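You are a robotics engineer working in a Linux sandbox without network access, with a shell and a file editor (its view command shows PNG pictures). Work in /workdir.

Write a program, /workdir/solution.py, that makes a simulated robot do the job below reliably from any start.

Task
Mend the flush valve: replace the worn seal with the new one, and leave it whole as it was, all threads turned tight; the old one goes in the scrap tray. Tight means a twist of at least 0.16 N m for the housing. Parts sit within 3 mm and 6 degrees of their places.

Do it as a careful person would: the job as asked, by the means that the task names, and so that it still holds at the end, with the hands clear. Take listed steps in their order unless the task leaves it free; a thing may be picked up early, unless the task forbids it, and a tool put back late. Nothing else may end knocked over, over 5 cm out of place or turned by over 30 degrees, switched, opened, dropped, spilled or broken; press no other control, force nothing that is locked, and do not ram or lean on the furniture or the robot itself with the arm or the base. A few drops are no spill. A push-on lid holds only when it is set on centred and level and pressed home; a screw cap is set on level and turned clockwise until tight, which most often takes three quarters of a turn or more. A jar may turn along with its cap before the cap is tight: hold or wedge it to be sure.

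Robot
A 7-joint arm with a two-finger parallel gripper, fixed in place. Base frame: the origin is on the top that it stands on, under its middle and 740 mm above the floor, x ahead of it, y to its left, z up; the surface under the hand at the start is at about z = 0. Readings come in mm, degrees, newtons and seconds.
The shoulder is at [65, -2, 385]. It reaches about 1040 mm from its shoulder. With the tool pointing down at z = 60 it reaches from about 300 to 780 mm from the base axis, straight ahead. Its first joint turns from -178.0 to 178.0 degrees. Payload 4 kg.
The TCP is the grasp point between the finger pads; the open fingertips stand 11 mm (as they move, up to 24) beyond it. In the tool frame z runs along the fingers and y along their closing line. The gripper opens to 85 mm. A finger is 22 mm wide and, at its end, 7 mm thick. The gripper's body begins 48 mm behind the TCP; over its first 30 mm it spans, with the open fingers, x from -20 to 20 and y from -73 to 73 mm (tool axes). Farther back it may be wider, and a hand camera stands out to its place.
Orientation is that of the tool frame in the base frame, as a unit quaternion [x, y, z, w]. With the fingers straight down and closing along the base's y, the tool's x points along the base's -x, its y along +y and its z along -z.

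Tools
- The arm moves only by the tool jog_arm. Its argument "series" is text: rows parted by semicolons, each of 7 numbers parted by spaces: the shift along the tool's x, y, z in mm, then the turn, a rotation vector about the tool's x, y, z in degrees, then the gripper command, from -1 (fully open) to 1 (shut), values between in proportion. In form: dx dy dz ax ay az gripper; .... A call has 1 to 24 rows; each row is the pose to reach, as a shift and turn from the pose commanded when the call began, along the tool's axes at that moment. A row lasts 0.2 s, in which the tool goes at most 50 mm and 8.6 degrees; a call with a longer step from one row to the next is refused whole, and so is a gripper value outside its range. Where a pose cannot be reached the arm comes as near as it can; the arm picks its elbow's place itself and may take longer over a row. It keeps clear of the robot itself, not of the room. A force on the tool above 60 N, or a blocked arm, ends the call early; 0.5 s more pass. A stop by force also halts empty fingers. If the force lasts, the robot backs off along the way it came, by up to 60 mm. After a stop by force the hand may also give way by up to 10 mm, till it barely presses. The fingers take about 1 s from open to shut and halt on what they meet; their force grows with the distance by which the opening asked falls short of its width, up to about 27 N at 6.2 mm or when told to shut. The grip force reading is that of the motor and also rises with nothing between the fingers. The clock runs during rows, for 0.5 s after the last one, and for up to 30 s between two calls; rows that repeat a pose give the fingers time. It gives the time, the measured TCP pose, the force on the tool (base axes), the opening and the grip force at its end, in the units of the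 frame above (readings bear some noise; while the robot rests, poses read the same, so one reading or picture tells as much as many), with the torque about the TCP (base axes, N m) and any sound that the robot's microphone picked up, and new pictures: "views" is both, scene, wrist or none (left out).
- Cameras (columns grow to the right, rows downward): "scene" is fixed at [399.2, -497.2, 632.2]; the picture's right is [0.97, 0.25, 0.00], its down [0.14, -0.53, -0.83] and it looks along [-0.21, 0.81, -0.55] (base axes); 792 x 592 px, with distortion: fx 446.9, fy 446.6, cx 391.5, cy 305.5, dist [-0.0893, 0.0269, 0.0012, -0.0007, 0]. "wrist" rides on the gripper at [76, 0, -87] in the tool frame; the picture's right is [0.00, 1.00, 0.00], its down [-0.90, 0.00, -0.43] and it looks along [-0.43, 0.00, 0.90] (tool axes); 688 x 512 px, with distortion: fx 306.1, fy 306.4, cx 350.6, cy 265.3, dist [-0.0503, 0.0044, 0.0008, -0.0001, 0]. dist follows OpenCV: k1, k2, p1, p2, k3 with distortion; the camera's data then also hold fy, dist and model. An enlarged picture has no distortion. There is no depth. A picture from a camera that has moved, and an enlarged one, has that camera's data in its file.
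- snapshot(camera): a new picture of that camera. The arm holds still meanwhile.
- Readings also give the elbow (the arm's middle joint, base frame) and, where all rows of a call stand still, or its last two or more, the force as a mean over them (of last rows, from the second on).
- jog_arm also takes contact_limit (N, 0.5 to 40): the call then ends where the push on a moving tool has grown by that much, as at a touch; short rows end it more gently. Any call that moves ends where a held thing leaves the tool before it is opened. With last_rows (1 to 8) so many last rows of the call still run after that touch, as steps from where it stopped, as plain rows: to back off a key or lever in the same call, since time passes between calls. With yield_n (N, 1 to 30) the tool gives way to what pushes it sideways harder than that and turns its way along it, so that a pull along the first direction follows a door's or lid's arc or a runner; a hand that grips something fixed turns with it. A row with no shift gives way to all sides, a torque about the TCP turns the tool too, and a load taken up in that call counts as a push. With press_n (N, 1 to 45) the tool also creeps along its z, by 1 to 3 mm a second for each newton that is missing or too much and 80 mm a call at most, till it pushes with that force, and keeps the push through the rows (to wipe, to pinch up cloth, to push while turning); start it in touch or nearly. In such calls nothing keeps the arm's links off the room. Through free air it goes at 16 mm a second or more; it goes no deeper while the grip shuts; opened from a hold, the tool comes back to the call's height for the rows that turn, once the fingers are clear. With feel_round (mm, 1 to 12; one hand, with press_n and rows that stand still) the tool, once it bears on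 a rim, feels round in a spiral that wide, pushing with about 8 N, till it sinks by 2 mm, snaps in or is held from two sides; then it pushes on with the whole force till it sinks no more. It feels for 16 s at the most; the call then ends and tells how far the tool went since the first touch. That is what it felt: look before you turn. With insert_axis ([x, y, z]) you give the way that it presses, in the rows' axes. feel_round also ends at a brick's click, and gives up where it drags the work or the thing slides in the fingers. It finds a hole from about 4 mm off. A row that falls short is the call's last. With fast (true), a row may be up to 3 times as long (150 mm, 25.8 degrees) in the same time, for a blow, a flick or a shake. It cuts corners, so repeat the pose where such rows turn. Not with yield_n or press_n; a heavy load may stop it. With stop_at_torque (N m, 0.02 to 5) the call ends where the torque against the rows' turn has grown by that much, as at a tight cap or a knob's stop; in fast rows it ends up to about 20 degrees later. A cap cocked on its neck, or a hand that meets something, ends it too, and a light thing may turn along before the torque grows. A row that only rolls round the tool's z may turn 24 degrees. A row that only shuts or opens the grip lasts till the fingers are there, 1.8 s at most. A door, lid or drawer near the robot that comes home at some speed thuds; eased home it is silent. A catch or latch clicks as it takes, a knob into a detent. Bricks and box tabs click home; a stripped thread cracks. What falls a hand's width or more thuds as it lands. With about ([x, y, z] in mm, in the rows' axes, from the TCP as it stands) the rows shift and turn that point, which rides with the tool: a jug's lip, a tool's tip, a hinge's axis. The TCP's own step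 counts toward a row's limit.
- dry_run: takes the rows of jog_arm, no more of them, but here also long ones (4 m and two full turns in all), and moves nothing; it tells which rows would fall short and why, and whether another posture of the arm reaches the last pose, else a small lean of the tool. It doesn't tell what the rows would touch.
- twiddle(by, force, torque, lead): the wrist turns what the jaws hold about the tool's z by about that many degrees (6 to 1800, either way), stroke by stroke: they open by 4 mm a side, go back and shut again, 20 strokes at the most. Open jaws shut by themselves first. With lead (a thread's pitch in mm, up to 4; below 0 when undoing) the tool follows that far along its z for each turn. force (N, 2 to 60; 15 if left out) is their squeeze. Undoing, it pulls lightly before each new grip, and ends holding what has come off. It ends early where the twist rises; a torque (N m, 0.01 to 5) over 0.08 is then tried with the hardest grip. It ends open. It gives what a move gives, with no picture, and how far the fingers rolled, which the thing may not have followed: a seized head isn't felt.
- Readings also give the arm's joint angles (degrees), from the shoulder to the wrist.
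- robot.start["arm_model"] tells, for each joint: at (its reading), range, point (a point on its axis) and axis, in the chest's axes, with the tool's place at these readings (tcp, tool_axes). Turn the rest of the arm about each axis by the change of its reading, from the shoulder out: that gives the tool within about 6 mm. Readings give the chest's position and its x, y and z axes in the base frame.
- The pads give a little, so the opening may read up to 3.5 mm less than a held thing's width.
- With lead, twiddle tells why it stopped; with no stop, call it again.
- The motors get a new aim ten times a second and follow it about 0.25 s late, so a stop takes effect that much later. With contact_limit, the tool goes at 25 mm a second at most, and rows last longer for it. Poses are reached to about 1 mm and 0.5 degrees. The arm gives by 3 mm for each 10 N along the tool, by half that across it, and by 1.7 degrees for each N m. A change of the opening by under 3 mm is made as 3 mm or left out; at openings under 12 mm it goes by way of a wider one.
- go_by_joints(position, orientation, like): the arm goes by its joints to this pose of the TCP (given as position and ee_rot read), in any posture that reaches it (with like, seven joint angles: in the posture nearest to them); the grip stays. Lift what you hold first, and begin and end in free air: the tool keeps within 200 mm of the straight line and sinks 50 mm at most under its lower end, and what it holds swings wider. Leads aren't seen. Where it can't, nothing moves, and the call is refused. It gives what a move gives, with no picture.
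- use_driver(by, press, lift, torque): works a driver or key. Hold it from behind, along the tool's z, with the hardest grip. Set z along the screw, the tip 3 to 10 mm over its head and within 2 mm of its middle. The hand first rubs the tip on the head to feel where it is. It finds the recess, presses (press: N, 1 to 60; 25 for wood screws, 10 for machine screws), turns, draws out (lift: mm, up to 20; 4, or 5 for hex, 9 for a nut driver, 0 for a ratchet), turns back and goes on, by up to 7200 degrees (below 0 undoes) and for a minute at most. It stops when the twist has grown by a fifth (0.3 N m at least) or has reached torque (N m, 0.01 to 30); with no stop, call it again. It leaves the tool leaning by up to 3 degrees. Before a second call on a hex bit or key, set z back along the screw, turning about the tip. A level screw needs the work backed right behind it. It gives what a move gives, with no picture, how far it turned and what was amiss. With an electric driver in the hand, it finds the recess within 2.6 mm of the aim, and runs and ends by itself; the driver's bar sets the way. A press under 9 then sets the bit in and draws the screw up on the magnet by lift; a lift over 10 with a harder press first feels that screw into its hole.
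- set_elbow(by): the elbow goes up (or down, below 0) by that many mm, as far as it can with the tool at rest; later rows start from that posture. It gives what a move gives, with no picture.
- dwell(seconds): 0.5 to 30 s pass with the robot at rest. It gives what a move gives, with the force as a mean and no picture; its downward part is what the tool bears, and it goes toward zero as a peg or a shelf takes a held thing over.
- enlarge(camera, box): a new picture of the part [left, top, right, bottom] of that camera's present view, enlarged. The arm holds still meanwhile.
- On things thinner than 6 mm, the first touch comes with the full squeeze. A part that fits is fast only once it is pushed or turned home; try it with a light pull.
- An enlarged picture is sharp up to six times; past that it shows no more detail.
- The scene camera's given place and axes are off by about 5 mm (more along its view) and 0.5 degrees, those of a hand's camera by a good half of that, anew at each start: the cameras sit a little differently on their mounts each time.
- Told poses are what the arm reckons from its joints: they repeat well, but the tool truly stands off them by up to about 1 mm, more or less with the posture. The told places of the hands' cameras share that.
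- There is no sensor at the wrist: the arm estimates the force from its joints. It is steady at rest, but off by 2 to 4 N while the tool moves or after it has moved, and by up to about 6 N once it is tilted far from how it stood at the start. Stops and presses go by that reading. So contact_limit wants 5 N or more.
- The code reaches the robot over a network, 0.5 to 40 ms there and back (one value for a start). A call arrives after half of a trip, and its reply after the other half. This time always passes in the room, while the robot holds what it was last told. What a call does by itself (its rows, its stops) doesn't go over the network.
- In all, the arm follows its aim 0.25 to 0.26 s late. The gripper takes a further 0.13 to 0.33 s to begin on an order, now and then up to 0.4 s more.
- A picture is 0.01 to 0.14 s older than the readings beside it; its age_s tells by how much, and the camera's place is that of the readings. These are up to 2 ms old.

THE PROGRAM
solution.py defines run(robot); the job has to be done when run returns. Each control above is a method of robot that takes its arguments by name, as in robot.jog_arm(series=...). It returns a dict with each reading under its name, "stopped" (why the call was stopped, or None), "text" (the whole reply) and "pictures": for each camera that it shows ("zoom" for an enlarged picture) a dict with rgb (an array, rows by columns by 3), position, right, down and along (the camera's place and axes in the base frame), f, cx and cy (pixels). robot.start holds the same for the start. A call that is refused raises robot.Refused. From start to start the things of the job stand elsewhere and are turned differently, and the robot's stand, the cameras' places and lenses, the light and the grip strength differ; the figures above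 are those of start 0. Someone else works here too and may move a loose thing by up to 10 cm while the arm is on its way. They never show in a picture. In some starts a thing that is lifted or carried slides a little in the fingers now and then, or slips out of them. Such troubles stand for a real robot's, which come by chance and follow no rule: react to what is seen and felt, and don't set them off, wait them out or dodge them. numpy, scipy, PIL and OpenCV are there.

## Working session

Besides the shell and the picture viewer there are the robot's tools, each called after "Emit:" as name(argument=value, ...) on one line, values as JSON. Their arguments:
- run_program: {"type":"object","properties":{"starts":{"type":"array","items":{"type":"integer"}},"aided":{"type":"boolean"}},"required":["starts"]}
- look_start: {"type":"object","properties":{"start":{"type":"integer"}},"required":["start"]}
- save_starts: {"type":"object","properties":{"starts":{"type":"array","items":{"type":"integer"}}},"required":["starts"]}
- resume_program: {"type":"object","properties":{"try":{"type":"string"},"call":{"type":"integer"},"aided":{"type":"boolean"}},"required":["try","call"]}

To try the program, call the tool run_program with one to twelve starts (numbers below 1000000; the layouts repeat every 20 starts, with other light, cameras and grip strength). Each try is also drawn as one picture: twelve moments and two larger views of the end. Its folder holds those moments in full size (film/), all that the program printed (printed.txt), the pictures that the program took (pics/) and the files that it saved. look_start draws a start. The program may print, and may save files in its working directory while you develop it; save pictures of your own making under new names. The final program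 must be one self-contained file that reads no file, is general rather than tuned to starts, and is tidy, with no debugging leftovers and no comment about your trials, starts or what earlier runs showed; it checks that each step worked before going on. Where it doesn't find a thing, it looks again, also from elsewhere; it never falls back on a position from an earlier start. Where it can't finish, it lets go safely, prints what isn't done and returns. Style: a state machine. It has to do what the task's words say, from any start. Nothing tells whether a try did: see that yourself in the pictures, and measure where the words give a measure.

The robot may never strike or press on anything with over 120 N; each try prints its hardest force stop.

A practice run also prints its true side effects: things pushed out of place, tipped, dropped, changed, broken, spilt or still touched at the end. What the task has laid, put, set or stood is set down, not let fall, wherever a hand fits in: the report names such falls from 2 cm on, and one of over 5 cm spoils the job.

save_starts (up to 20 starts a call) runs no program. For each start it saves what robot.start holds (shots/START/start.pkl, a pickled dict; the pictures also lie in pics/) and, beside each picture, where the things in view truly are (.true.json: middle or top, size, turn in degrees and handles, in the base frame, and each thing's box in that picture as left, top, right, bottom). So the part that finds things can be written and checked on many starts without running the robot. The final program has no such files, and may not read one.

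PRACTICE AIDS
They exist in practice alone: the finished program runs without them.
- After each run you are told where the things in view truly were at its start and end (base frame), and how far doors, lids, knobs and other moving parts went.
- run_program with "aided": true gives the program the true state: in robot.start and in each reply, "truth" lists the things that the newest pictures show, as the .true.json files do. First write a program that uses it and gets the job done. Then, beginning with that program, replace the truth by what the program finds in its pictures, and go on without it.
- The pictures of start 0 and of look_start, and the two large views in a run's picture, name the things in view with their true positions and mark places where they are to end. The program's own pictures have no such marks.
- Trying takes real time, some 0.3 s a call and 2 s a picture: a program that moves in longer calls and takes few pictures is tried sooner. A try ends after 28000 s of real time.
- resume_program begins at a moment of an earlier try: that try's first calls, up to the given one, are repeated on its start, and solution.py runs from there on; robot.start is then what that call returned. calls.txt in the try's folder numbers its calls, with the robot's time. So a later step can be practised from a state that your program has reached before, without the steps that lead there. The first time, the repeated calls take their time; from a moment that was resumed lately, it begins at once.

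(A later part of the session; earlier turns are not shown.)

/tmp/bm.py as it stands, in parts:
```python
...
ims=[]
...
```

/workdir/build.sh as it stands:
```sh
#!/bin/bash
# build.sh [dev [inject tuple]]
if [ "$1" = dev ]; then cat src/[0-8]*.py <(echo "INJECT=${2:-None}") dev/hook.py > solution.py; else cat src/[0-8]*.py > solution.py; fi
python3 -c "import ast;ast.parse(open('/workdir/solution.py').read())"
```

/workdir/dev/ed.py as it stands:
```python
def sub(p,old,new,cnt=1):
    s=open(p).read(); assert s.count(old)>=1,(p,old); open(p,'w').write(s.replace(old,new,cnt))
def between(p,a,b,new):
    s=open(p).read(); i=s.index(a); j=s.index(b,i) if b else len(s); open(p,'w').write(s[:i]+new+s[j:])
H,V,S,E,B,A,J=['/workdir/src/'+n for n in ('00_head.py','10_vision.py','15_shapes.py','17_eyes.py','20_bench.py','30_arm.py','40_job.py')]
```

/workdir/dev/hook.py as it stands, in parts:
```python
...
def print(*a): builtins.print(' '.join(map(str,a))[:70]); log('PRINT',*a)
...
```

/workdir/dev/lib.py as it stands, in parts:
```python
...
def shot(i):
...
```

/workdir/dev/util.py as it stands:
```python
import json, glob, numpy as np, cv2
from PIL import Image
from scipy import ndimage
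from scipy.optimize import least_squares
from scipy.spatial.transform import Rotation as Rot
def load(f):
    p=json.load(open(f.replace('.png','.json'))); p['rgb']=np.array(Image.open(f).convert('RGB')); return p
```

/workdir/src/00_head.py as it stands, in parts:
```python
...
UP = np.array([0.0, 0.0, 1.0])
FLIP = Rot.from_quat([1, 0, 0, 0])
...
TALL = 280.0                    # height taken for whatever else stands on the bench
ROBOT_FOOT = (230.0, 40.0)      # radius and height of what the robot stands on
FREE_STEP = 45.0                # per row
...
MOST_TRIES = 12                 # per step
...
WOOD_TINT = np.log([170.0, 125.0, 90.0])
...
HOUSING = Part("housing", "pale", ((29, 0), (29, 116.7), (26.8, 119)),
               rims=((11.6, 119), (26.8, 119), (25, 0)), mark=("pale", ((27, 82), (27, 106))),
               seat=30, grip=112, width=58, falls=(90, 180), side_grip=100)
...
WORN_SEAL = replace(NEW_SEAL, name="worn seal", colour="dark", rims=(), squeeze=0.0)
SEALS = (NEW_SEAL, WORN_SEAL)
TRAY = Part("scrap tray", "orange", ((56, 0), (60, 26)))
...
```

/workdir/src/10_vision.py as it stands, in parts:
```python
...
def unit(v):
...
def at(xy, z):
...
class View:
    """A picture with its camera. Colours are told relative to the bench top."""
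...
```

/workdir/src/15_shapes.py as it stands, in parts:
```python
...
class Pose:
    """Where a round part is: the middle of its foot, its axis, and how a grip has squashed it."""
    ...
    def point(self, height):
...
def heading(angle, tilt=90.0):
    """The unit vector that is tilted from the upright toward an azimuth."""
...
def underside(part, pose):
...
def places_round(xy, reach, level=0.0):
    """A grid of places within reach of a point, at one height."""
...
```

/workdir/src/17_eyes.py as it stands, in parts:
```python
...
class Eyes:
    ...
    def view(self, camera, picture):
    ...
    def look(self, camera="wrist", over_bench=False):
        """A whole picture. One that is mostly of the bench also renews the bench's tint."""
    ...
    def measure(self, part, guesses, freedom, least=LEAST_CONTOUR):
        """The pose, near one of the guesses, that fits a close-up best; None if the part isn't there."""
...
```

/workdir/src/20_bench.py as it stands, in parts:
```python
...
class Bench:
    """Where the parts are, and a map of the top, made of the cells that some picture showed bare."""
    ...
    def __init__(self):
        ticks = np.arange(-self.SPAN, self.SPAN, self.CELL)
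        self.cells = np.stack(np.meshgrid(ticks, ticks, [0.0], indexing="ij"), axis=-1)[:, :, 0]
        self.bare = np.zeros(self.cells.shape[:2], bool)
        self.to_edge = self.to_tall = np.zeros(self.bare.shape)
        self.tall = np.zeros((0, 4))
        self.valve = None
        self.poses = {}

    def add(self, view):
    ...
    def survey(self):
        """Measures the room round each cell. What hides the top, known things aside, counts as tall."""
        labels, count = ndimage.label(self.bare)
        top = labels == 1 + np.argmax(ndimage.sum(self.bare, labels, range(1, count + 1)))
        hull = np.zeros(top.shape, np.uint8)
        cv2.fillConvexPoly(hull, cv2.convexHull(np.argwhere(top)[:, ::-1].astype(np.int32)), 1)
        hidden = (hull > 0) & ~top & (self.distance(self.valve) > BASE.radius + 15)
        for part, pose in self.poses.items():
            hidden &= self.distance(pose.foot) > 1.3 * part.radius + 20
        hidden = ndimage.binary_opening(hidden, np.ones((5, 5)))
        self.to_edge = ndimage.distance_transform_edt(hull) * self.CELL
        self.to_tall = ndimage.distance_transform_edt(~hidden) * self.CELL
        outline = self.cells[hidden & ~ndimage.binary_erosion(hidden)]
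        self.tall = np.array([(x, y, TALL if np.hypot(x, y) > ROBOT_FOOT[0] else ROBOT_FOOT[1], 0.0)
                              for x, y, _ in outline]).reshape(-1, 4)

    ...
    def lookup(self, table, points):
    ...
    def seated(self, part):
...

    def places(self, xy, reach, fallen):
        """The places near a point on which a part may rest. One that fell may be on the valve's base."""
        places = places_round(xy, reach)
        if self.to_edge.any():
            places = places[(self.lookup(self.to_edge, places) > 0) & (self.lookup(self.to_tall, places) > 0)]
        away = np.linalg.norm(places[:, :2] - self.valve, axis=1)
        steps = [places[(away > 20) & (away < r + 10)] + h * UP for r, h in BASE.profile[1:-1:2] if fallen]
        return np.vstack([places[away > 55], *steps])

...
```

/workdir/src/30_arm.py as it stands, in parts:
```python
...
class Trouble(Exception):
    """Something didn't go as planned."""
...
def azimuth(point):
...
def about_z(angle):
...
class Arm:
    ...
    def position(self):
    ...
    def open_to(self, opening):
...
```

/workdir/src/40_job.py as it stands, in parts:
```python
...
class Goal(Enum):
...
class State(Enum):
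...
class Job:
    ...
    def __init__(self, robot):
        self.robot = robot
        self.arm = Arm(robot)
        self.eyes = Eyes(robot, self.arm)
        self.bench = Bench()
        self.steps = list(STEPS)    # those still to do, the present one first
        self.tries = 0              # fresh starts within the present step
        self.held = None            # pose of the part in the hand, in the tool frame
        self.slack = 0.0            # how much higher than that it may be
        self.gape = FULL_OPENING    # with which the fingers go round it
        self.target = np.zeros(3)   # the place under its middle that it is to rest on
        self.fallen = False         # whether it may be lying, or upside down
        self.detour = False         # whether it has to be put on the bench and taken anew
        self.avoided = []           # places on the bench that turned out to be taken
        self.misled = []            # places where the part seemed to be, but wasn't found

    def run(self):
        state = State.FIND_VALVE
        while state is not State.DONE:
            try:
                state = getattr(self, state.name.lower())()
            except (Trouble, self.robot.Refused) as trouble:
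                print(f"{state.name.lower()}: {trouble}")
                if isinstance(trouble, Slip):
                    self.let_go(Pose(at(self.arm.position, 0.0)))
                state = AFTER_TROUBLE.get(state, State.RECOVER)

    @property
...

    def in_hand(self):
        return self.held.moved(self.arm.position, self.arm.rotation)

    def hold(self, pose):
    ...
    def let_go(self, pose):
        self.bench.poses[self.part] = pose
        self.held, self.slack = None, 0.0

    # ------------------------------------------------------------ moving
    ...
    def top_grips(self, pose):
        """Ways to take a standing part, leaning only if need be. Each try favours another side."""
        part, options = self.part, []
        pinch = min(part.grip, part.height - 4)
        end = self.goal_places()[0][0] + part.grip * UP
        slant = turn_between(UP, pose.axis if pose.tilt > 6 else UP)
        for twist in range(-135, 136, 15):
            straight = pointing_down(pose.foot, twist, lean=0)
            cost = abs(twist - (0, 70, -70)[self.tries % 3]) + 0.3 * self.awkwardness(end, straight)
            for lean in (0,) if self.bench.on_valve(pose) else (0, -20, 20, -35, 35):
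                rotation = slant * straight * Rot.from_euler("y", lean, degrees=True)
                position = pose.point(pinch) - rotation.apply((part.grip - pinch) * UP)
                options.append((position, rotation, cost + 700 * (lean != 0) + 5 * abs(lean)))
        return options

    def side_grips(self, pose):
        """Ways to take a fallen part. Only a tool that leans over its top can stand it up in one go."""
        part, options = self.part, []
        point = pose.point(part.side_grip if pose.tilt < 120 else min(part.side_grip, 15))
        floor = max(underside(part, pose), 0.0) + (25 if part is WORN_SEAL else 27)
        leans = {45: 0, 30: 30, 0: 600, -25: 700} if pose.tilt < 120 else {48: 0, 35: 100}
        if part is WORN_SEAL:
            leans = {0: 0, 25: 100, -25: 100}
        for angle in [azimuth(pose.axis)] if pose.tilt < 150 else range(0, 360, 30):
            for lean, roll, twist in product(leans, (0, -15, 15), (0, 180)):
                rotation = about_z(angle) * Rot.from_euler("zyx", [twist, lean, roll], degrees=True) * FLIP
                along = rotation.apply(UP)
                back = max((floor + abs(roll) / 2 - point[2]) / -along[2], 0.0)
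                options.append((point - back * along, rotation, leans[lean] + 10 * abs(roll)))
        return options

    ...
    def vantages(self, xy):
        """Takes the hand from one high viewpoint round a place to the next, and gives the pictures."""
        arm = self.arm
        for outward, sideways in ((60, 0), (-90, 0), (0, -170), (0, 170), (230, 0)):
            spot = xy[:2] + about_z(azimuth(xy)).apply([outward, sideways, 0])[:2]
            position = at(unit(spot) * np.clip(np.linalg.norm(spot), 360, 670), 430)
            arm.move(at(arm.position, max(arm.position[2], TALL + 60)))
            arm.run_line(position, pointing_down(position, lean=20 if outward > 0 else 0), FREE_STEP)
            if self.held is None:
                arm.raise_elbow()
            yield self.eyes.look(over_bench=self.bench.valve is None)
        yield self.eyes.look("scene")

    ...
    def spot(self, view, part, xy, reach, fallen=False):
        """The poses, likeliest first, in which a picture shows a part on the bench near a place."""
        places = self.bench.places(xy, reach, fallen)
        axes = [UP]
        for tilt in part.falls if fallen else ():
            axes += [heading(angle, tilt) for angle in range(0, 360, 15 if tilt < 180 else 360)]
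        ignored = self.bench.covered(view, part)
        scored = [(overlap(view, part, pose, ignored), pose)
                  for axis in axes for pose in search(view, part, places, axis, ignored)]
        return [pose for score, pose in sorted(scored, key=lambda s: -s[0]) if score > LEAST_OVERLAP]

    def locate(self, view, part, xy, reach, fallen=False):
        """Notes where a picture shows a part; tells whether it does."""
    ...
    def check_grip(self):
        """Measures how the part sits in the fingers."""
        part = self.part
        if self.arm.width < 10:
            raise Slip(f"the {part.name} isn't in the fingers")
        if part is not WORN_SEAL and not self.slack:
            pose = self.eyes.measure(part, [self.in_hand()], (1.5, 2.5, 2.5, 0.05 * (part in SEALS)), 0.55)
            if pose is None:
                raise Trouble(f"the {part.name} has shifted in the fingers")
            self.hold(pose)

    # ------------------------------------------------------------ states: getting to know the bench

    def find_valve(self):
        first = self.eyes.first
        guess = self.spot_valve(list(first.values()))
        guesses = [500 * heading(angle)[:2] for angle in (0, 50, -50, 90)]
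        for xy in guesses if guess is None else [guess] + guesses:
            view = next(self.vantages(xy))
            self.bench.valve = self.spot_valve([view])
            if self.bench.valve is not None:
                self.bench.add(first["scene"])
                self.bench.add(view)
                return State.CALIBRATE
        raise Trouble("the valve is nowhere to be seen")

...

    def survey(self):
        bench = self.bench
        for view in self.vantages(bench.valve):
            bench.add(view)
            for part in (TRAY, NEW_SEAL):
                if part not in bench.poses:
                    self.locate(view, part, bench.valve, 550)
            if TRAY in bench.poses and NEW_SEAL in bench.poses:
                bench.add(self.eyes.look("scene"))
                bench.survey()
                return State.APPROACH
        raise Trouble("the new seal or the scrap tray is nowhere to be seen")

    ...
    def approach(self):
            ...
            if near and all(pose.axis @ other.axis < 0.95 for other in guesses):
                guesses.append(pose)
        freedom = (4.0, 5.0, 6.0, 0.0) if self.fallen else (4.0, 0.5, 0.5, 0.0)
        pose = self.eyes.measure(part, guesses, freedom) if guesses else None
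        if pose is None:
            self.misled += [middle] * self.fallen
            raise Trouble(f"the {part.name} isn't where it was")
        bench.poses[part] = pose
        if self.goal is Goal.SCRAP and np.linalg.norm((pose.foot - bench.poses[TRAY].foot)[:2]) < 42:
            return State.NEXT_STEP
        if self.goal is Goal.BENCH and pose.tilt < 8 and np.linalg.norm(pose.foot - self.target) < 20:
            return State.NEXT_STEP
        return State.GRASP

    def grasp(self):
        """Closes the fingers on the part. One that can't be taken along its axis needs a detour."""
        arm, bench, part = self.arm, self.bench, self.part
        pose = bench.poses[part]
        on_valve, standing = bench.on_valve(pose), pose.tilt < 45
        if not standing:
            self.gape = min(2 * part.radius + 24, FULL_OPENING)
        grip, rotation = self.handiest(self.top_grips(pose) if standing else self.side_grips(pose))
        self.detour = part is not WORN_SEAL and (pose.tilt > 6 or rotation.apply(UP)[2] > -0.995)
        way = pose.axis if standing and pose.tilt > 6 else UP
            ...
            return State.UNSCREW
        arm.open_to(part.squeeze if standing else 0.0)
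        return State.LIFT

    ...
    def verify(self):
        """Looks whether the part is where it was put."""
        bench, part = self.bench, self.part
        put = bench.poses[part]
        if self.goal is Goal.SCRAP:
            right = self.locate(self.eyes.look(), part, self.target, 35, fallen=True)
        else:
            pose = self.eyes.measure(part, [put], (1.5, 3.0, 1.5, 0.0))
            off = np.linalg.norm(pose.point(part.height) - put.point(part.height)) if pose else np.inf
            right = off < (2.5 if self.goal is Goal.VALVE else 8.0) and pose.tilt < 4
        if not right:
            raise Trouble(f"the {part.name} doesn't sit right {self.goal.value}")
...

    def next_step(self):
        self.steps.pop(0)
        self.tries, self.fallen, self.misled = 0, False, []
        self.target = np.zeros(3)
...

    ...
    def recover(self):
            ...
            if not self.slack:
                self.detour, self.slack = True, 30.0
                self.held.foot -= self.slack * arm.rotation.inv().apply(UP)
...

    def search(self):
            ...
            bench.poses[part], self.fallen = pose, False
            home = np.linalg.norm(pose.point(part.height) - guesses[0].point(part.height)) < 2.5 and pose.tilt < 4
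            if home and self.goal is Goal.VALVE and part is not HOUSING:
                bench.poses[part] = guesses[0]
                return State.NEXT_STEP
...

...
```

Emit:
run_program(starts=[12,13,14,15,16,3])

```text
start 12: the program ran to its end; ended at 346 s after 293 calls; force stops 0; side effects: none; picture: runs/035_start12/film.png
truly, at the start (base frame, mm): new seal middle [715.0, -52.0, 7.0], turned -129.0 degrees; piston middle [550.0, 55.0, 115.0], turned 0.0 degrees; overflow sleeve middle [550.0, 55.0, 174.0], turned 0.0 degrees; housing middle [550.0, 55.0, 90.0], turned 0.0 degrees; worn seal middle [550.0, 55.0, 49.0], turned 0.0 degrees; scrap top [865.0, 57.0, 4.0], turned -22.0 degrees
truly, at the end (base frame, mm): new seal middle [550.0, 54.0, 49.0], turned -101.0 degrees; piston middle [479.0, -59.0, 69.0], turned 0.0 degrees; blue float middle [479.0, -59.0, 57.0], turned 0.0 degrees; green float middle [479.0, -59.0, 80.0], turned 0.0 degrees; overflow sleeve middle [421.0, 50.0, 25.0], turned 0.0 degrees; housing middle [660.0, 140.0, 60.0], turned -168.0 degrees; worn seal middle [871.0, 56.0, 11.0], turned 12.0 degrees; scrap top [866.0, 58.0, 4.0], turned -22.0 degrees; leaflet middle [586.0, 359.0, 133.0], turned 11.0 degrees; scrap tray middle [866.0, 58.0, 13.0], turned -22.0 degrees
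DROPPED new seal [649.5  -9.9 111.4]
carry: injected
lift: the fingers missed the new seal
carry: the new seal has shifted in the fingers
carry: the new seal has shifted in the fingers

start 13: the program ran to its end; ended at 387 s after 374 calls; force stops 0; side effects: none; picture: runs/035_start13/film.png
truly, at the start (base frame, mm): new seal middle [439.0, -30.0, 7.0], turned -53.0 degrees; piston middle [450.0, 105.0, 115.0], turned 0.0 degrees; overflow sleeve middle [450.0, 105.0, 174.0], turned 0.0 degrees; housing middle [450.0, 105.0, 90.0], turned 0.0 degrees; worn seal middle [450.0, 105.0, 49.0], turned 0.0 degrees; scrap top [670.0, 80.0, 4.0], turned -95.0 degrees
truly, at the end (base frame, mm): new seal middle [439.0, -30.0, 7.0], turned -53.0 degrees; piston middle [319.0, 120.0, 69.0], turned 4.0 degrees; blue float middle [318.0, 119.0, 57.0], turned 7.0 degrees; green float middle [318.0, 119.0, 80.0], turned 7.0 degrees; overflow sleeve middle [390.0, 221.0, 25.0], turned 0.0 degrees; housing middle [571.0, 180.0, 60.0], turned -171.0 degrees; worn seal middle [662.0, 79.0, 11.0], turned 171.0 degrees; scrap top [670.0, 80.0, 4.0], turned -95.0 degrees; scrap tray middle [670.0, 80.0, 13.0], turned -95.0 degrees; leaflet middle [662.0, 377.0, 133.0], turned -10.0 degrees
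carry: the piston has shifted in the fingers
DROPPED worn seal [506.2  98.2 110.9]
carry: injected
approach: the arm didn't get where it was sent
approach: the worn seal isn't where it was
approach: the worn seal or its place is out of reach
grasp: the fingers didn't come down on the worn seal's disc
approach: the worn seal isn't where it was

start 14: the program ran to its end; ended at 214 s after 177 calls; force stops 0; side effects: none; picture: runs/035_start14/film.png
truly, at the start (base frame, mm): new seal middle [720.0, 92.0, 7.0], turned 126.0 degrees; piston middle [500.0, 105.0, 115.0], turned 0.0 degrees; overflow sleeve middle [500.0, 105.0, 174.0], turned 0.0 degrees; housing middle [500.0, 105.0, 90.0], turned 0.0 degrees; worn seal middle [500.0, 105.0, 49.0], turned 0.0 degrees; scrap top [847.0, 34.0, 4.0], turned 61.0 degrees; leaflet middle [603.0, 386.0, 133.0], turned -2.0 degrees
truly, at the end (base frame, mm): new seal middle [720.0, 92.0, 7.0], turned 127.0 degrees; piston middle [600.0, 20.0, 69.0], turned 0.0 degrees; blue float middle [600.0, 20.0, 57.0], turned 0.0 degrees; green float middle [600.0, 20.0, 80.0], turned 0.0 degrees; overflow sleeve middle [370.0, 111.0, 25.0], turned 0.0 degrees; housing middle [620.0, 180.0, 60.0], turned -170.0 degrees; worn seal middle [832.0, 30.0, 11.0], turned -55.0 degrees; scrap top [848.0, 34.0, 4.0], turned 61.0 degrees; scrap tray middle [848.0, 34.0, 13.0], turned 61.0 degrees
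DROPPED worn seal [706.6  62.8 154.1]
carry: injected

start 15: the program ran to its end; ended at 234 s after 190 calls; force stops 0; side effects: none; picture: runs/035_start15/film.png
truly, at the start (base frame, mm): new seal middle [722.0, 16.0, 7.0], turned -63.0 degrees; piston middle [550.0, 5.0, 115.0], turned 0.0 degrees; overflow sleeve middle [550.0, 5.0, 174.0], turned 0.0 degrees; housing middle [550.0, 5.0, 90.0], turned 0.0 degrees; worn seal middle [550.0, 5.0, 49.0], turned 0.0 degrees; scrap top [761.0, -117.0, 4.0], turned -30.0 degrees; leaflet middle [691.0, 300.0, 133.0], turned -3.0 degrees
truly, at the end (base frame, mm): new seal middle [722.0, 16.0, 7.0], turned -63.0 degrees; piston middle [620.0, 111.0, 69.0], turned 0.0 degrees; blue float middle [621.0, 111.0, 57.0], turned 0.0 degrees; green float middle [621.0, 111.0, 80.0], turned 0.0 degrees; overflow sleeve middle [421.0, 1.0, 25.0], turned 0.0 degrees; housing middle [461.0, 110.0, 60.0], turned -90.0 degrees; worn seal middle [763.0, -119.0, 11.0], turned 48.0 degrees; scrap top [762.0, -117.0, 4.0], turned -30.0 degrees; scrap tray middle [762.0, -117.0, 13.0], turned -30.0 degrees
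DROPPED worn seal [ 725.9 -101.4  111.8]
carry: injected

start 16: the program ran to its end; ended at 232 s after 176 calls; force stops 0; side effects: fv worn was dropped, not set down; picture: runs/035_start16/film.png
truly, at the start (base frame, mm): new seal middle [550.0, -94.0, 7.0], turned -35.0 degrees; piston middle [500.0, 55.0, 115.0], turned 0.0 degrees; overflow sleeve middle [500.0, 55.0, 174.0], turned 0.0 degrees; housing middle [500.0, 55.0, 90.0], turned 0.0 degrees; worn seal middle [500.0, 55.0, 49.0], turned 0.0 degrees; scrap top [709.0, -43.0, 4.0], turned 27.0 degrees; leaflet middle [600.0, 261.0, 133.0], turned -4.0 degrees
truly, at the end (base frame, mm): new seal middle [550.0, -94.0, 7.0], turned -35.0 degrees; piston middle [629.0, 60.0, 69.0], turned 0.0 degrees; blue float middle [629.0, 60.0, 57.0], turned 0.0 degrees; green float middle [629.0, 60.0, 80.0], turned 0.0 degrees; overflow sleeve middle [369.0, 59.0, 25.0], turned 120.0 degrees; housing middle [410.0, -50.0, 60.0], turned -111.0 degrees; worn seal middle [692.0, -29.0, 11.0], turned -36.0 degrees; scrap top [709.0, -43.0, 4.0], turned 27.0 degrees; scrap tray middle [709.0, -43.0, 13.0], turned 27.0 degrees; leaflet middle [600.0, 261.0, 133.0], turned -4.0 degrees
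DROPPED worn seal [714.2 -38.5 179.6]
carry: injected
approach: the worn seal isn't where it was

start 3: the program ran to its end; ended at 195 s after 154 calls; force stops 0; side effects: none; picture: runs/035_start3/film.png
truly, at the start (base frame, mm): new seal middle [733.0, 7.0, 7.0], turned 179.0 degrees; piston middle [400.0, 55.0, 115.0], turned 0.0 degrees; overflow sleeve middle [400.0, 55.0, 174.0], turned 0.0 degrees; housing middle [400.0, 55.0, 90.0], turned 0.0 degrees; worn seal middle [400.0, 55.0, 49.0], turned 0.0 degrees; scrap top [609.0, 136.0, 4.0], turned 174.0 degrees; leaflet middle [454.0, 362.0, 133.0], turned 9.0 degrees; scrap tray middle [609.0, 136.0, 13.0], turned 174.0 degrees
truly, at the end (base frame, mm): new seal middle [733.0, 7.0, 7.0], turned 179.0 degrees; piston middle [478.0, 160.0, 69.0], turned -3.0 degrees; blue float middle [479.0, 160.0, 57.0], turned -3.0 degrees; green float middle [479.0, 160.0, 80.0], turned -3.0 degrees; overflow sleeve middle [520.0, -1.0, 25.0], turned 0.0 degrees; housing middle [340.0, -70.0, 60.0], turned -170.0 degrees; worn seal middle [604.0, 101.0, 15.0], turned 178.0 degrees; scrap top [609.0, 136.0, 4.0], turned 174.0 degrees; scrap tray middle [609.0, 136.0, 13.0], turned 174.0 degrees; leaflet middle [454.0, 362.0, 133.0], turned 9.0 degrees
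DROPPED worn seal [558.3 117.4 129.6]
carry: injected
```

```bash
cd /workdir && N=62 python3 /tmp/lg.py runs/035_start12 | grep -v "^\[rec\|^\[carry\|^\[set\|^\[rel"; N=120 python3 /tmp/lg.py runs/035_start13 | grep -v "^\[rec\|^\[carry\|^\[set\|^\[rel" | awk '/dry/{c++; if(c>2)next} !/dry/{c=0} {print}' | cut -c1-150
```

```text
== runs/035_start12
[lift] 155 t=188.2 new seal [715.9 -52.3 28.4] w 18.7 j7 -2.6
 fit 159 [714.4 -51.8 89.4] moved [0.2 0.2 0.0] tilt 0.5 az 8 found 1.00 ov 0.98
 DROPPED new seal [649.5 -9.9 111.4]
PRINT carry: injected
[search] 164 t=195.8 new seal [649.6 -9.5 243.8] w 85.0 j7 -6.3
 fit 167 [554.3 54.3 55.4] moved [ 4.2 0.0 -5.1] tilt 1.8 az 152 found 0.41 ov 0.00 | 2nd tilt 3.2 az 45 found 0.35 ov 0.00
[approach] 170 t=205.6 new seal [670.1 -11.9 428.5] w 85.0 j7 -3.2
 fit 174 [690.1 8.7 6.3] moved [-1.5 0.5 -2.7] tilt 178.0 az -83 found 0.99 ov 0.98 | 2nd tilt 177.2 az -127 found 1.00 ov 0.97
[grasp] 174 t=208.6 new seal [690.2 6.8 87.1] w 85.0 j7 48.5
[lift] 183 t=219.0 new seal [678.1 -6.8 34.3] w 0.0 j7 49.9
PRINT lift: the fingers missed the new seal
[search] 187 t=224.6 new seal [678.3 -7.3 244.4] w 85.0 j7 41.1
 fit 190 [554.5 55.4 57.7] moved [ 4.5 1.1 -2.8] tilt 3.8 az -171 found 0.49 ov 0.00 | 2nd tilt 2.5 az -26 found 0.45 ov 0.00
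[approach] 193 t=235.6 new seal [670.5 8.5 429.0] w 85.0 j7 -5.1
 fit 197 [689.3 26.7 9.4] moved [ 0.3 -0.1 0.3] tilt 178.5 az -170 found 1.00 ov 0.94 | 2nd tilt 179.9 az -89 found 0.88 ov 0.98
[grasp] 197 t=238.8 new seal [691.7 27.3 86.6] w 85.0 j7 -20.3
[lift] 206 t=251.3 new seal [680.0 21.4 29.5] w 22.6 j7 19.8
 fit 210 [689.6 25.0 168.7] moved [ 0.1 -1.8 -1.2] tilt 177.9 az -161 found 0.20 ov 0.75
PRINT carry: the new seal has shifted in the fingers
 ! 220 266.6 [334.0, 148.6, 30.3] row 10: F 22.6
[approach] 223 t=270.3 new seal [333.4 147.9 59.9] w 85.0 j7 -58.6
 fit 230 [339.0 139.5 5.2] moved [-0.1 -1.1 -3.9] tilt 177.2 az -64 found 1.00 ov 0.98 | 2nd tilt 176.4 az -77 found 1.00 ov 0.97
[grasp] 230 t=278.7 new seal [340.3 139.7 91.2] w 85.0 j7 99.1
[lift] 240 t=290.2 new seal [329.4 156.7 28.1] w 21.8 j7 70.2
 dry row 3, 4, 5, 6, 7, 8, 9 (row 3: joint 4 at its end ; short b
 fit 245 [338.7 139.2 260.3] moved [-0.6 -0.5 1.7] tilt 176.8 az 3 found 0.69 ov 0.71
 fit 250 [331.5 142.0 34.3] moved [ 1.8 0.4 -0.3] tilt 70.9 az -62 found 0.34 ov 0.53
PRINT carry: the new seal has shifted in the fingers
 ! 257 308.9 [295.4, 182.5, 35.7] row 11: F 22.2
[approach] 260 t=312.5 new seal [295.2 182.4 65.6] w 85.0 j7 -89.5
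 fit 265 [297.1 176.4 6.5] moved [-4.1 1.3 -7.2] tilt 0.5 az -48 found 0.98 ov 0.98 | 2nd tilt 0.6 az -8 found 0.98 ov 0.98
[grasp] 265 t=316.8 new seal [309.6 160.1 99.7] w 85.0 j7 44.9
 ! 273 325.2 [296.6, 176.9, 27.6] row 5: F 30.4
[lift] 275 t=327.2 new seal [297.1 176.2 28.8] w 16.8 j7 59.7
 fit 279 [297.0 176.3 88.4] moved [-0.8 -0.2 -0.5] tilt 0.6 az -37 found 0.99 ov 0.97
 fit 282 [549.7 54.4 86.6] moved [0.2 0.0 0.1] tilt 0.6 az -22 found 0.92 ov 0.97
[insert] 283 t=332.9 new seal [550.4 54.6 109.3] w 16.4 j7 43.1
 ! 288 340.5 [550.6, 54.3, 70.7] row 2: it sank and bears again, or is held from two sides; the commanded pose is now the measured one 18.7
[verify] 291 t=344.2 new seal [550.2 54.2 114.6] w 85.0 j7 42.3
 fit 292 [550.5 54.1 48.2] moved [ 0.4 -0.1 -0.3] tilt 0.4 az 17 found 0.87 ov 0.89
[next_step] 292
[withdraw] 292
cpu 13.699232624

== runs/035_start13
[lift] 106 t=144.6 piston [450.3 105.2 167.4] w 22.1 j7 -10.3
 fit 109 [453.0 105.6 151.9] moved [2.8 1.0 0.2] tilt 2.9 az -165 found 0.25 ov 0.40
PRINT carry: the piston has shifted in the fingers
 ! 116 151.7 [320.6, 120.2, 157.9] row 3: F 21.6
[approach] 119 t=155.5 piston [320.0 119.9 188.1] w 84.7 j7 -20.9
 fit 123 [319.6 119.7 69.7] moved [-2.2 4.2 0.7] tilt 0.9 az -64 found 0.94 ov 0.85
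[next_step] 123
[approach] 123 t=158.0 worn seal [320.3 120.4 202.9] w 84.7 j7 -72.9
[grasp] 126 t=160.9 worn seal [449.9 104.9 114.7] w 84.7 j7 -33.2
 ! 134 167.8 [450.9, 104.7, 69.4] row 5: F 30.5
[lift] 136 t=169.9 worn seal [450.2 104.7 71.1] w 18.7 j7 -33.4
 DROPPED worn seal [506.2 98.2 110.9]
PRINT carry: injected
[search] 143 t=176.6 worn seal [506.0 98.5 244.3] w 85.2 j7 -25.6
 fit 146 [454.1 105.9 56.4] moved [ 3.8 1.4 -4.1] tilt 4.1 az 169 found 0.38 ov 0.41 | 2nd tilt 3.0 az -174 found 0.37 ov 0.40
[approach] 149 t=186.4 worn seal [565.6 109.7 429.5] w 84.7 j7 -4.7
 ! 152 194.0 [495.9, 522.8, 349.2] row 3: the arm was blocked (hand on s 84.7
PRINT approach: the arm didn't get where it was sent
[search] 154 t=194.8 worn seal [497.1 521.7 348.1] w 84.7 j7 81.7
 fit 159 [452.0 104.7 53.0] moved [ 1.6 0.1 -7.5] tilt 4.4 az -171 found 0.40 ov 0.41 | 2nd tilt 1.7 az -158 found 0.35 ov 0.41
 ! 161 211.6 [441.6, 435.4, 413.0] row 10: the arm was blocked (hand on 85.2
 ! 164 213.8 [440.6, 432.9, 411.2] row 2: the arm was blocked (hand on s 84.7
 ! 167 215.7 [440.7, 429.3, 410.5] row 2: the arm was blocked; the comma 85.2
 ! 170 218.5 [439.9, 416.1, 402.8] row 2: the arm was blocked (hand on s 85.2
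 ! 173 221.4 [441.8, 424.5, 401.6] row 3: the arm was blocked (hand on s 85.2
[approach] 175 t=221.4 worn seal [441.8 424.5 401.6] w 85.2 j7 -13.1
PRINT approach: the worn seal isn't where it was
[search] 183 t=233.2 worn seal [ 89.7 310.5 243.9] w 85.2 j7 -58.9
 fit 186 [450.2 104.9 47.9] moved [-0.1 0.3 -0.6] tilt 1.5 az 155 found 0.33 ov 0.42 | 2nd tilt 3.6 az 162 found 0.32 ov 0.42
 by joints [65.4, -5.0, -19.4, 109.7, 2.1, 55.2, -11.0] None
[approach] 190 t=250.8 worn seal [ 99.5 367.9 430.9] w 85.2 j7 -11.0
 dry row 5, 6 (row 5: the arm would meet the robot's body; short by 7.0 mm and 1.0 degr
 dry row 4 (row 4: the arm would meet the robot's body; short by 82.0 mm and 0.0 degree
```

```bash
cd /workdir && grep -n "blocked" runs/035_start13/log.txt | head -3; sed -n '149,153p' runs/035_start13/calls.txt | cut -c1-300; ls runs/035_start13/film; python3 mont.py /tmp/a.png 3 0.55 $(ls runs/035_start13/film/* | sed -n '6,8p') shots/13/pics/000_scene.png shots/10/pics/000_scene.png shots/4/pics/000_scene.png
```

```text
65:   ! 152 194.0 [495.9, 522.8, 349.2] stopped in row 3: the arm was blocked (hand on s 84.7
73:   ! 161 211.6 [441.6, 435.4, 413.0] stopped in row 10: the arm was blocked (hand on  85.2
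74:   ! 164 213.8 [440.6, 432.9, 411.2] stopped in row 2: the arm was blocked (hand on s 84.7
149 186.5 s snapshot
150 187.8 s dry_run
151 192.4 s jog_arm
152 194.0 s jog_arm
153 194.8 s jog_arm
00_0s.png
01_25s.png
02_39s.png
03_61s.png
04_100s.png
05_125s.png
06_152s.png
07_192s.png
08_222s.png
09_279s.png
10_330s.png
11_387s.png
```

View /tmp/a.png

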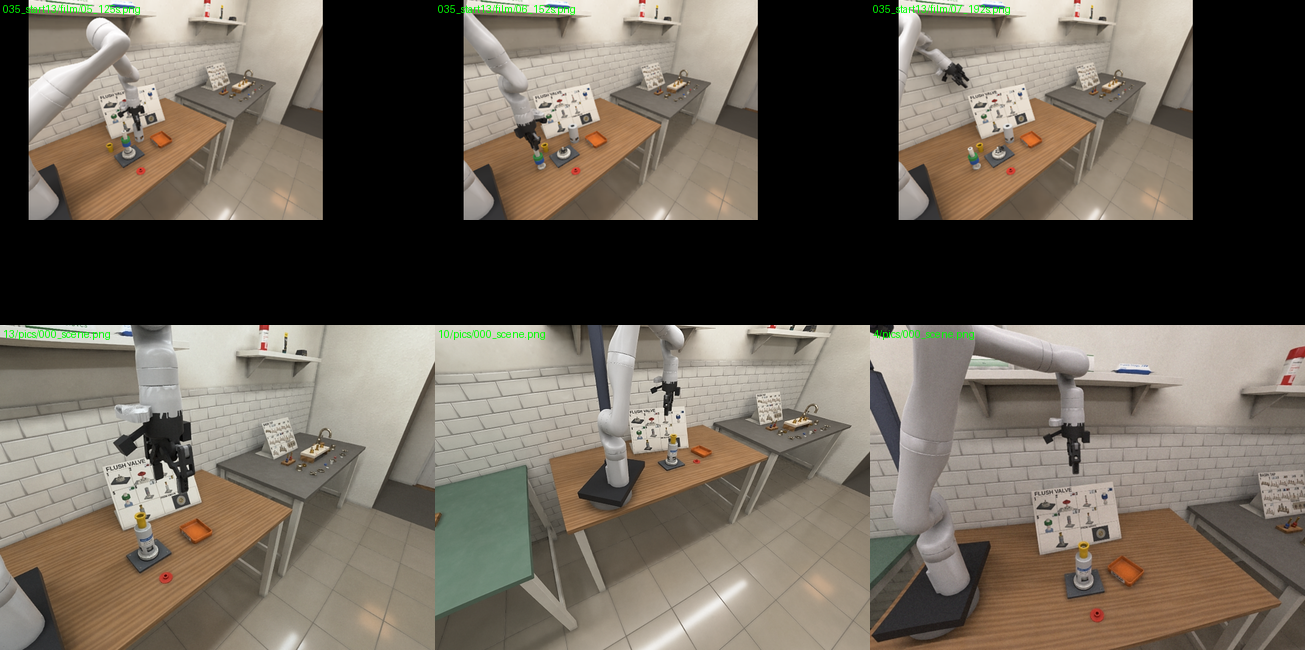

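```bash
cd /workdir && python3 - <<'E'
exec(open('/workdir/dev/lib.py').read())
seen=set()
for d in sorted(glob.glob('runs/03[0-5]_*')):
    n=int(d.split('start')[1])
    if n in seen or n>=20: continue
    seen.add(n)
    B=pickle.load(open(d+'/bench.pkl','rb')); b=Bench(); b.bare=B['bare']; b.valve=B['valve']; b.survey()
    pts=b.cells[b.to_edge>0][:,:2].astype(np.float32); (c,sz,ang)=cv2.minAreaRect(pts)
    cam=np.array(shot(n)[0]['pictures']['scene']['position'])
    a=ang+90*round((azimuth(b.valve)+90-ang)/90); back=heading(a)[:2]; back*=np.sign((b.valve-cam[:2])@back)
    l=pts@back; print(n,np.array(sz),'back az %.1f'%azimuth(back),'front %.0f back %.0f valve %.0f cam %.0f'%(l.min(),l.max(),b.valve@back,cam[:2]@back),cam)
im=np.array(Image.open('shots/4/pics/000_scene.png'))[40:260,300:700]
Image.fromarray(cv2.resize(im,None,fx=3,fy=3)).save('/tmp/a.png')
E
```

```text
0 [ 740.0 1380.0] back az 90.0 front -160 back 580 valve 105 cam -497 [ 399.2 -497.2  632.2]
1 [ 740.0 1400.0] back az 90.0 front -140 back 600 valve 105 cam -647 [ 399.5 -647.5  631.7]
2 [ 730.0 1400.0] back az 90.0 front -200 back 530 valve 55 cam -647 [ 399.2 -646.8  633.1]
3 [ 740.0 1150.0] back az 90.0 front -210 back 530 valve 56 cam -648 [ 401.9 -647.7  632.3]
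4 [ 730.0 1240.0] back az 90.0 front -240 back 490 valve 5 cam -497 [ 400.6 -496.9  632.7]
5 [ 730.0 1050.0] back az 90.0 front -190 back 540 valve 55 cam -647 [ 401.8 -647.2  632.9]
10 [1393.0  749.5] back az 135.0 front -163 back 587 valve 105 cam -740 [ 399.2 -647.4  631.9]
11 [1414.2  735.4] back az 135.0 front -148 back 587 valve 105 cam -494 [  51.1 -647.3  632.2]
6 [1180.0  720.0] back az 90.0 front -150 back 570 valve 104 cam -497 [ 401.2 -497.2  632.4]
7 [ 740.0 1260.0] back az 90.0 front -240 back 500 valve 5 cam -647 [ 401.8 -647.4  632.6]
8 [1280.0  730.0] back az 90.0 front -150 back 580 valve 105 cam -647 [ 398.4 -647.4  632.3]
9 [ 740.0 1290.0] back az 90.0 front -160 back 580 valve 104 cam -647 [ 399.8 -647.0  632.3]
12 [ 730.0 1120.0] back az 90.0 front -190 back 540 valve 54 cam -648 [ 222.2 -648.2  792.1]
13 [1160.0  740.0] back az 90.0 front -150 back 590 valve 105 cam -498 [ 222.1 -497.8  632.4]
14 [ 740.0 1280.0] back az 90.0 front -160 back 580 valve 105 cam -647 [ 400.1 -646.9  632.4]
15 [ 730.0 1240.0] back az 90.0 front -240 back 490 valve 4 cam -647 [ 399.4 -647.1  632.2]
16 [ 720.0 1300.0] back az 90.0 front -200 back 520 valve 56 cam -497 [ 400.2 -497.3  631.9]
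17 [1308.1  714.2] back az 135.0 front -283 back 431 valve -45 cam -389 [  52.7 -497.9  793.1]
18 [ 760.0 1290.0] back az 90.0 front -140 back 620 valve 105 cam -646 [ 399.7 -646.0  632.7]
19 [ 730.0 1340.0] back az 90.0 front -240 back 490 valve 5 cam -497 [ 220.9 -497.5  631.8]
```

View /tmp/a.png

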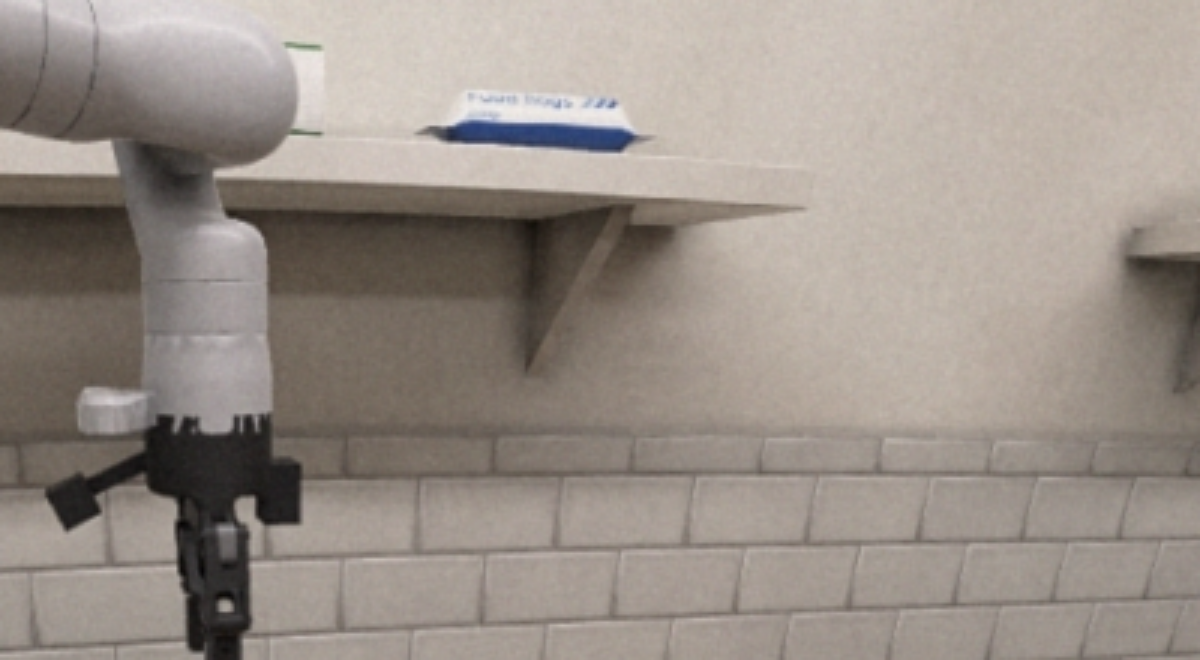

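```bash
cd /workdir && python3 - <<'E'
exec(open('/workdir/dev/lib.py').read())
s,_=shot(4); v=View(s['pictures']['scene'],WOOD_TINT)
def ray(p):
    plain=(np.atleast_2d(p)-v.centre)/v.focal; f=cv2.undistortPoints(plain[:,None],np.eye(3),v.dist)[0,0]; return v.axes@np.r_[f,1]
for wall in (490,520,550):
    r=ray([525,115.3]); P=v.position+r*(wall-v.position[1])/r[1]; r2=ray([568.3,109.3]); Q=v.position+r2*(P[0]-v.position[0])/r2[0]
    r3=ray([476.7,164]); print(wall,P,Q,'bracket foot',v.position+r3*(wall-v.position[1])/r3[1])
E
```

```text
490 [991.1 490.0 730.7] [991.1 300.6 730.3] bracket foot [853.6 490.0 596.0]
520 [1009.1  520.0  733.7] [1009.1  324.9  733.3] bracket foot [867.4 520.0 594.9]
550 [1027.0  550.0  736.7] [1027.0  349.1  736.3] bracket foot [881.2 550.0 593.8]
```

```bash
cd /workdir && python3 - <<'E'
exec(open('/workdir/dev/ed.py').read())
sub(H,"ROBOT_FOOT = (230.0, 40.0) ","SHELF = 210.0                   # depth of the strip along the wall that the hand keeps out of\nROBOT_FOOT = (230.0, 130.0)")
sub(B,"        self.valve = None\n","        self.backward, self.back = np.zeros(2), np.inf\n        self.valve = None\n")
between(B,"    def survey(self):","        hidden = (hull > 0)",'''    def survey(self, front):
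        """Measures the room round each cell. What hides the top, known things aside, counts as tall.

        front: a point before the bench. The wall with its shelf is on the other long side.
        """
        labels, count = ndimage.label(self.bare)
        top = labels == 1 + np.argmax(ndimage.sum(self.bare, labels, range(1, count + 1)))
        hull = np.zeros(top.shape, np.uint8)
        cv2.fillConvexPoly(hull, cv2.convexHull(np.argwhere(top)[:, ::-1].astype(np.int32)), 1)
        angle = cv2.minAreaRect(self.cells[top][:, :2].astype(np.float32))[2]
        across = heading(angle + 90 * round((azimuth(self.valve) - angle) / 90) + 90)[:2]
        self.backward = across * np.sign((self.valve - front[:2]) @ across)
        depth = self.cells[..., :2] @ self.backward
        self.back = depth[top].max() - SHELF
''')
sub(B,"ndimage.distance_transform_edt(hull) * self.CELL","ndimage.distance_transform_edt((hull > 0) & (depth < self.back)) * self.CELL")
between(B,"    def places(","        away = np.linalg.norm(places",'''    def clear_of_shelf(self, xy):
        """The nearest place over which the hand may go high."""
        return xy - max(xy @ self.backward - self.back + 90, 0.0) * self.backward

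    def places(self, view, xy, reach, fallen):
        """The places near a point, in plain sight, on which a part may rest or may have fallen."""
        places = places_round(xy, reach)
        if self.to_edge.any():
            sight = places[:, None] + np.linspace(0, TALL / view.position[2], 9)[:, None].clip(0, 1) * (
                view.position - places[:, None])
            places = places[(self.lookup(self.to_edge, places) > 0) & self.lookup(self.to_tall, sight).all(axis=1)]
''')
sub(J,"self.bench.places(xy, reach, fallen)","self.bench.places(view, xy, reach, fallen)")
sub(J,"                bench.survey()\n",'                bench.survey(self.eyes.first["scene"].position)\n')
sub(J,'''            position = at(unit(spot) * np.clip(np.linalg.norm(spot), 360, 670), 430)
''','''            position = at(self.bench.clear_of_shelf(unit(spot) * np.clip(np.linalg.norm(spot), 360, 670)), 430)
''')
sub(J,"[500 * heading(angle)[:2] for angle in (0, 50, -50, 90)]","[300 * heading(angle)[:2] for angle in (0, 45, -45)]")
between(J,"        floor = max(underside","        leans = {45","        floor = 26 + underside(part, pose) * (underside(part, pose) > 6)\n")
between(J,"            for lean, roll, twist in product","        return options\n\n    def tool_for",'''            for lean, roll, twist in product(leans, (0,) if part in SEALS else (0, -15, 15), (0, 180)):
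                rotation = about_z(angle) * Rot.from_euler("zyx", [twist, lean, roll], degrees=True) * FLIP
                out = UP - rotation.apply(UP)
                position = point + max(floor + abs(roll) / 2 - point[2], 0.0) * out / out[2]
                options.append((position, rotation, leans[lean] + 10 * abs(roll)))
''')
sub(J,"arm.open_to(part.squeeze if standing else 0.0)","arm.open_to(part.squeeze if standing else 1.5 * part.radius * (part in SEALS))")
between(J,"        if part is not WORN_SEAL and not self.slack:","    # ------------------------------------------------------------ states: getting",'''        if self.slack or part in SEALS and self.goal is not Goal.VALVE:
            return
        pose = self.eyes.measure(part, [self.in_hand()], (1.5, 2.5, 2.5, 0.05 * (part in SEALS)), 0.55)
        if pose is None:
            raise Trouble(f"the {part.name} has shifted in the fingers")
        self.hold(pose)

''')
sub(J,"True, 30.0","True, 40.0")
sub(J,"        self.detour = False         #","        self.dropped = False        # whether it has slipped out since it was last set down\n        self.detour = False         #")
sub(J,"                    self.let_go(Pose(at(self.arm.position, 0.0)))\n","                    self.let_go(Pose(at(self.arm.position, 0.0)))\n                    self.dropped = True\n")
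sub(J,"        self.held, self.slack = None, 0.0\n","        self.held, self.slack, self.dropped = None, 0.0, False\n")
between(J,"        if self.goal is Goal.SCRAP and np.linalg.norm((pose.foot","    def grasp(",'''        return State.NEXT_STEP if self.in_place(pose) else State.GRASP

''')
sub(J,"    def in_hand(self):",'''    def in_place(self, pose):
        """Whether the part rests where it is to go. One that fell there is first set down anew."""
        bench, part = self.bench, self.part
        if self.dropped and self.tries < MOST_TRIES / 2:
            return False
        if self.goal is Goal.SCRAP:
            return np.linalg.norm((pose.foot - bench.poses[TRAY].foot)[:2]) < 42
        if self.goal is Goal.BENCH:
            return pose.tilt < 6 and np.linalg.norm(pose.foot - self.target) < 20
        return pose.tilt < 4 and np.linalg.norm(pose.point(part.height) - bench.seated(part).point(part.height)) < 2.5

    def in_hand(self):''')
between(J,"        bench, part = self.bench, self.part\n        put = bench.poses[part]","        if not right:",'''        bench, part = self.bench, self.part
        if self.goal is Goal.SCRAP:
            right = self.locate(self.eyes.look(), part, self.target, 35, fallen=True)
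        else:
            pose = self.eyes.measure(part, [bench.poses[part]], (1.5, 3.0, 1.5, 0.0))
            right = pose is not None and self.in_place(pose)
''')
sub(J,'''            home = np.linalg.norm(pose.point(part.height) - guesses[0].point(part.height)) < 2.5 and pose.tilt < 4
            if home and self.goal is Goal.VALVE and part is not HOUSING:
''','''            if self.goal is Goal.VALVE and part is not HOUSING and self.in_place(pose):
''')
sub(J,"self.tries, self.fallen, self.misled = 0, False, []","self.tries, self.fallen, self.dropped, self.misled = 0, False, False, []")
E
sed -i 's/b.survey()/b.survey(np.array([200,-600.]))/' /tmp/sp.py /tmp/bm.py
sed -i 's/\[:(150 if .press_n. in kw else 48)\]/.replace("the force on the tool changed","F")[:(20 if "force on the tool changed" in (x["stopped"] or "") else 90)]/' dev/hook.py
O=0 C=4 python3 /tmp/v.py /tmp/a.png runs/035_start12 174 210 245 250;  python3 /tmp/bm.py /tmp/b.png runs/035_start{12,13} runs/034_start17; python3 mont.py /tmp/c.png 1 1 /tmp/a.png /tmp/b.png; ./build.sh dev "(0,[5,6,7],(0.1,1.0))"
```

```text
(no output)
```

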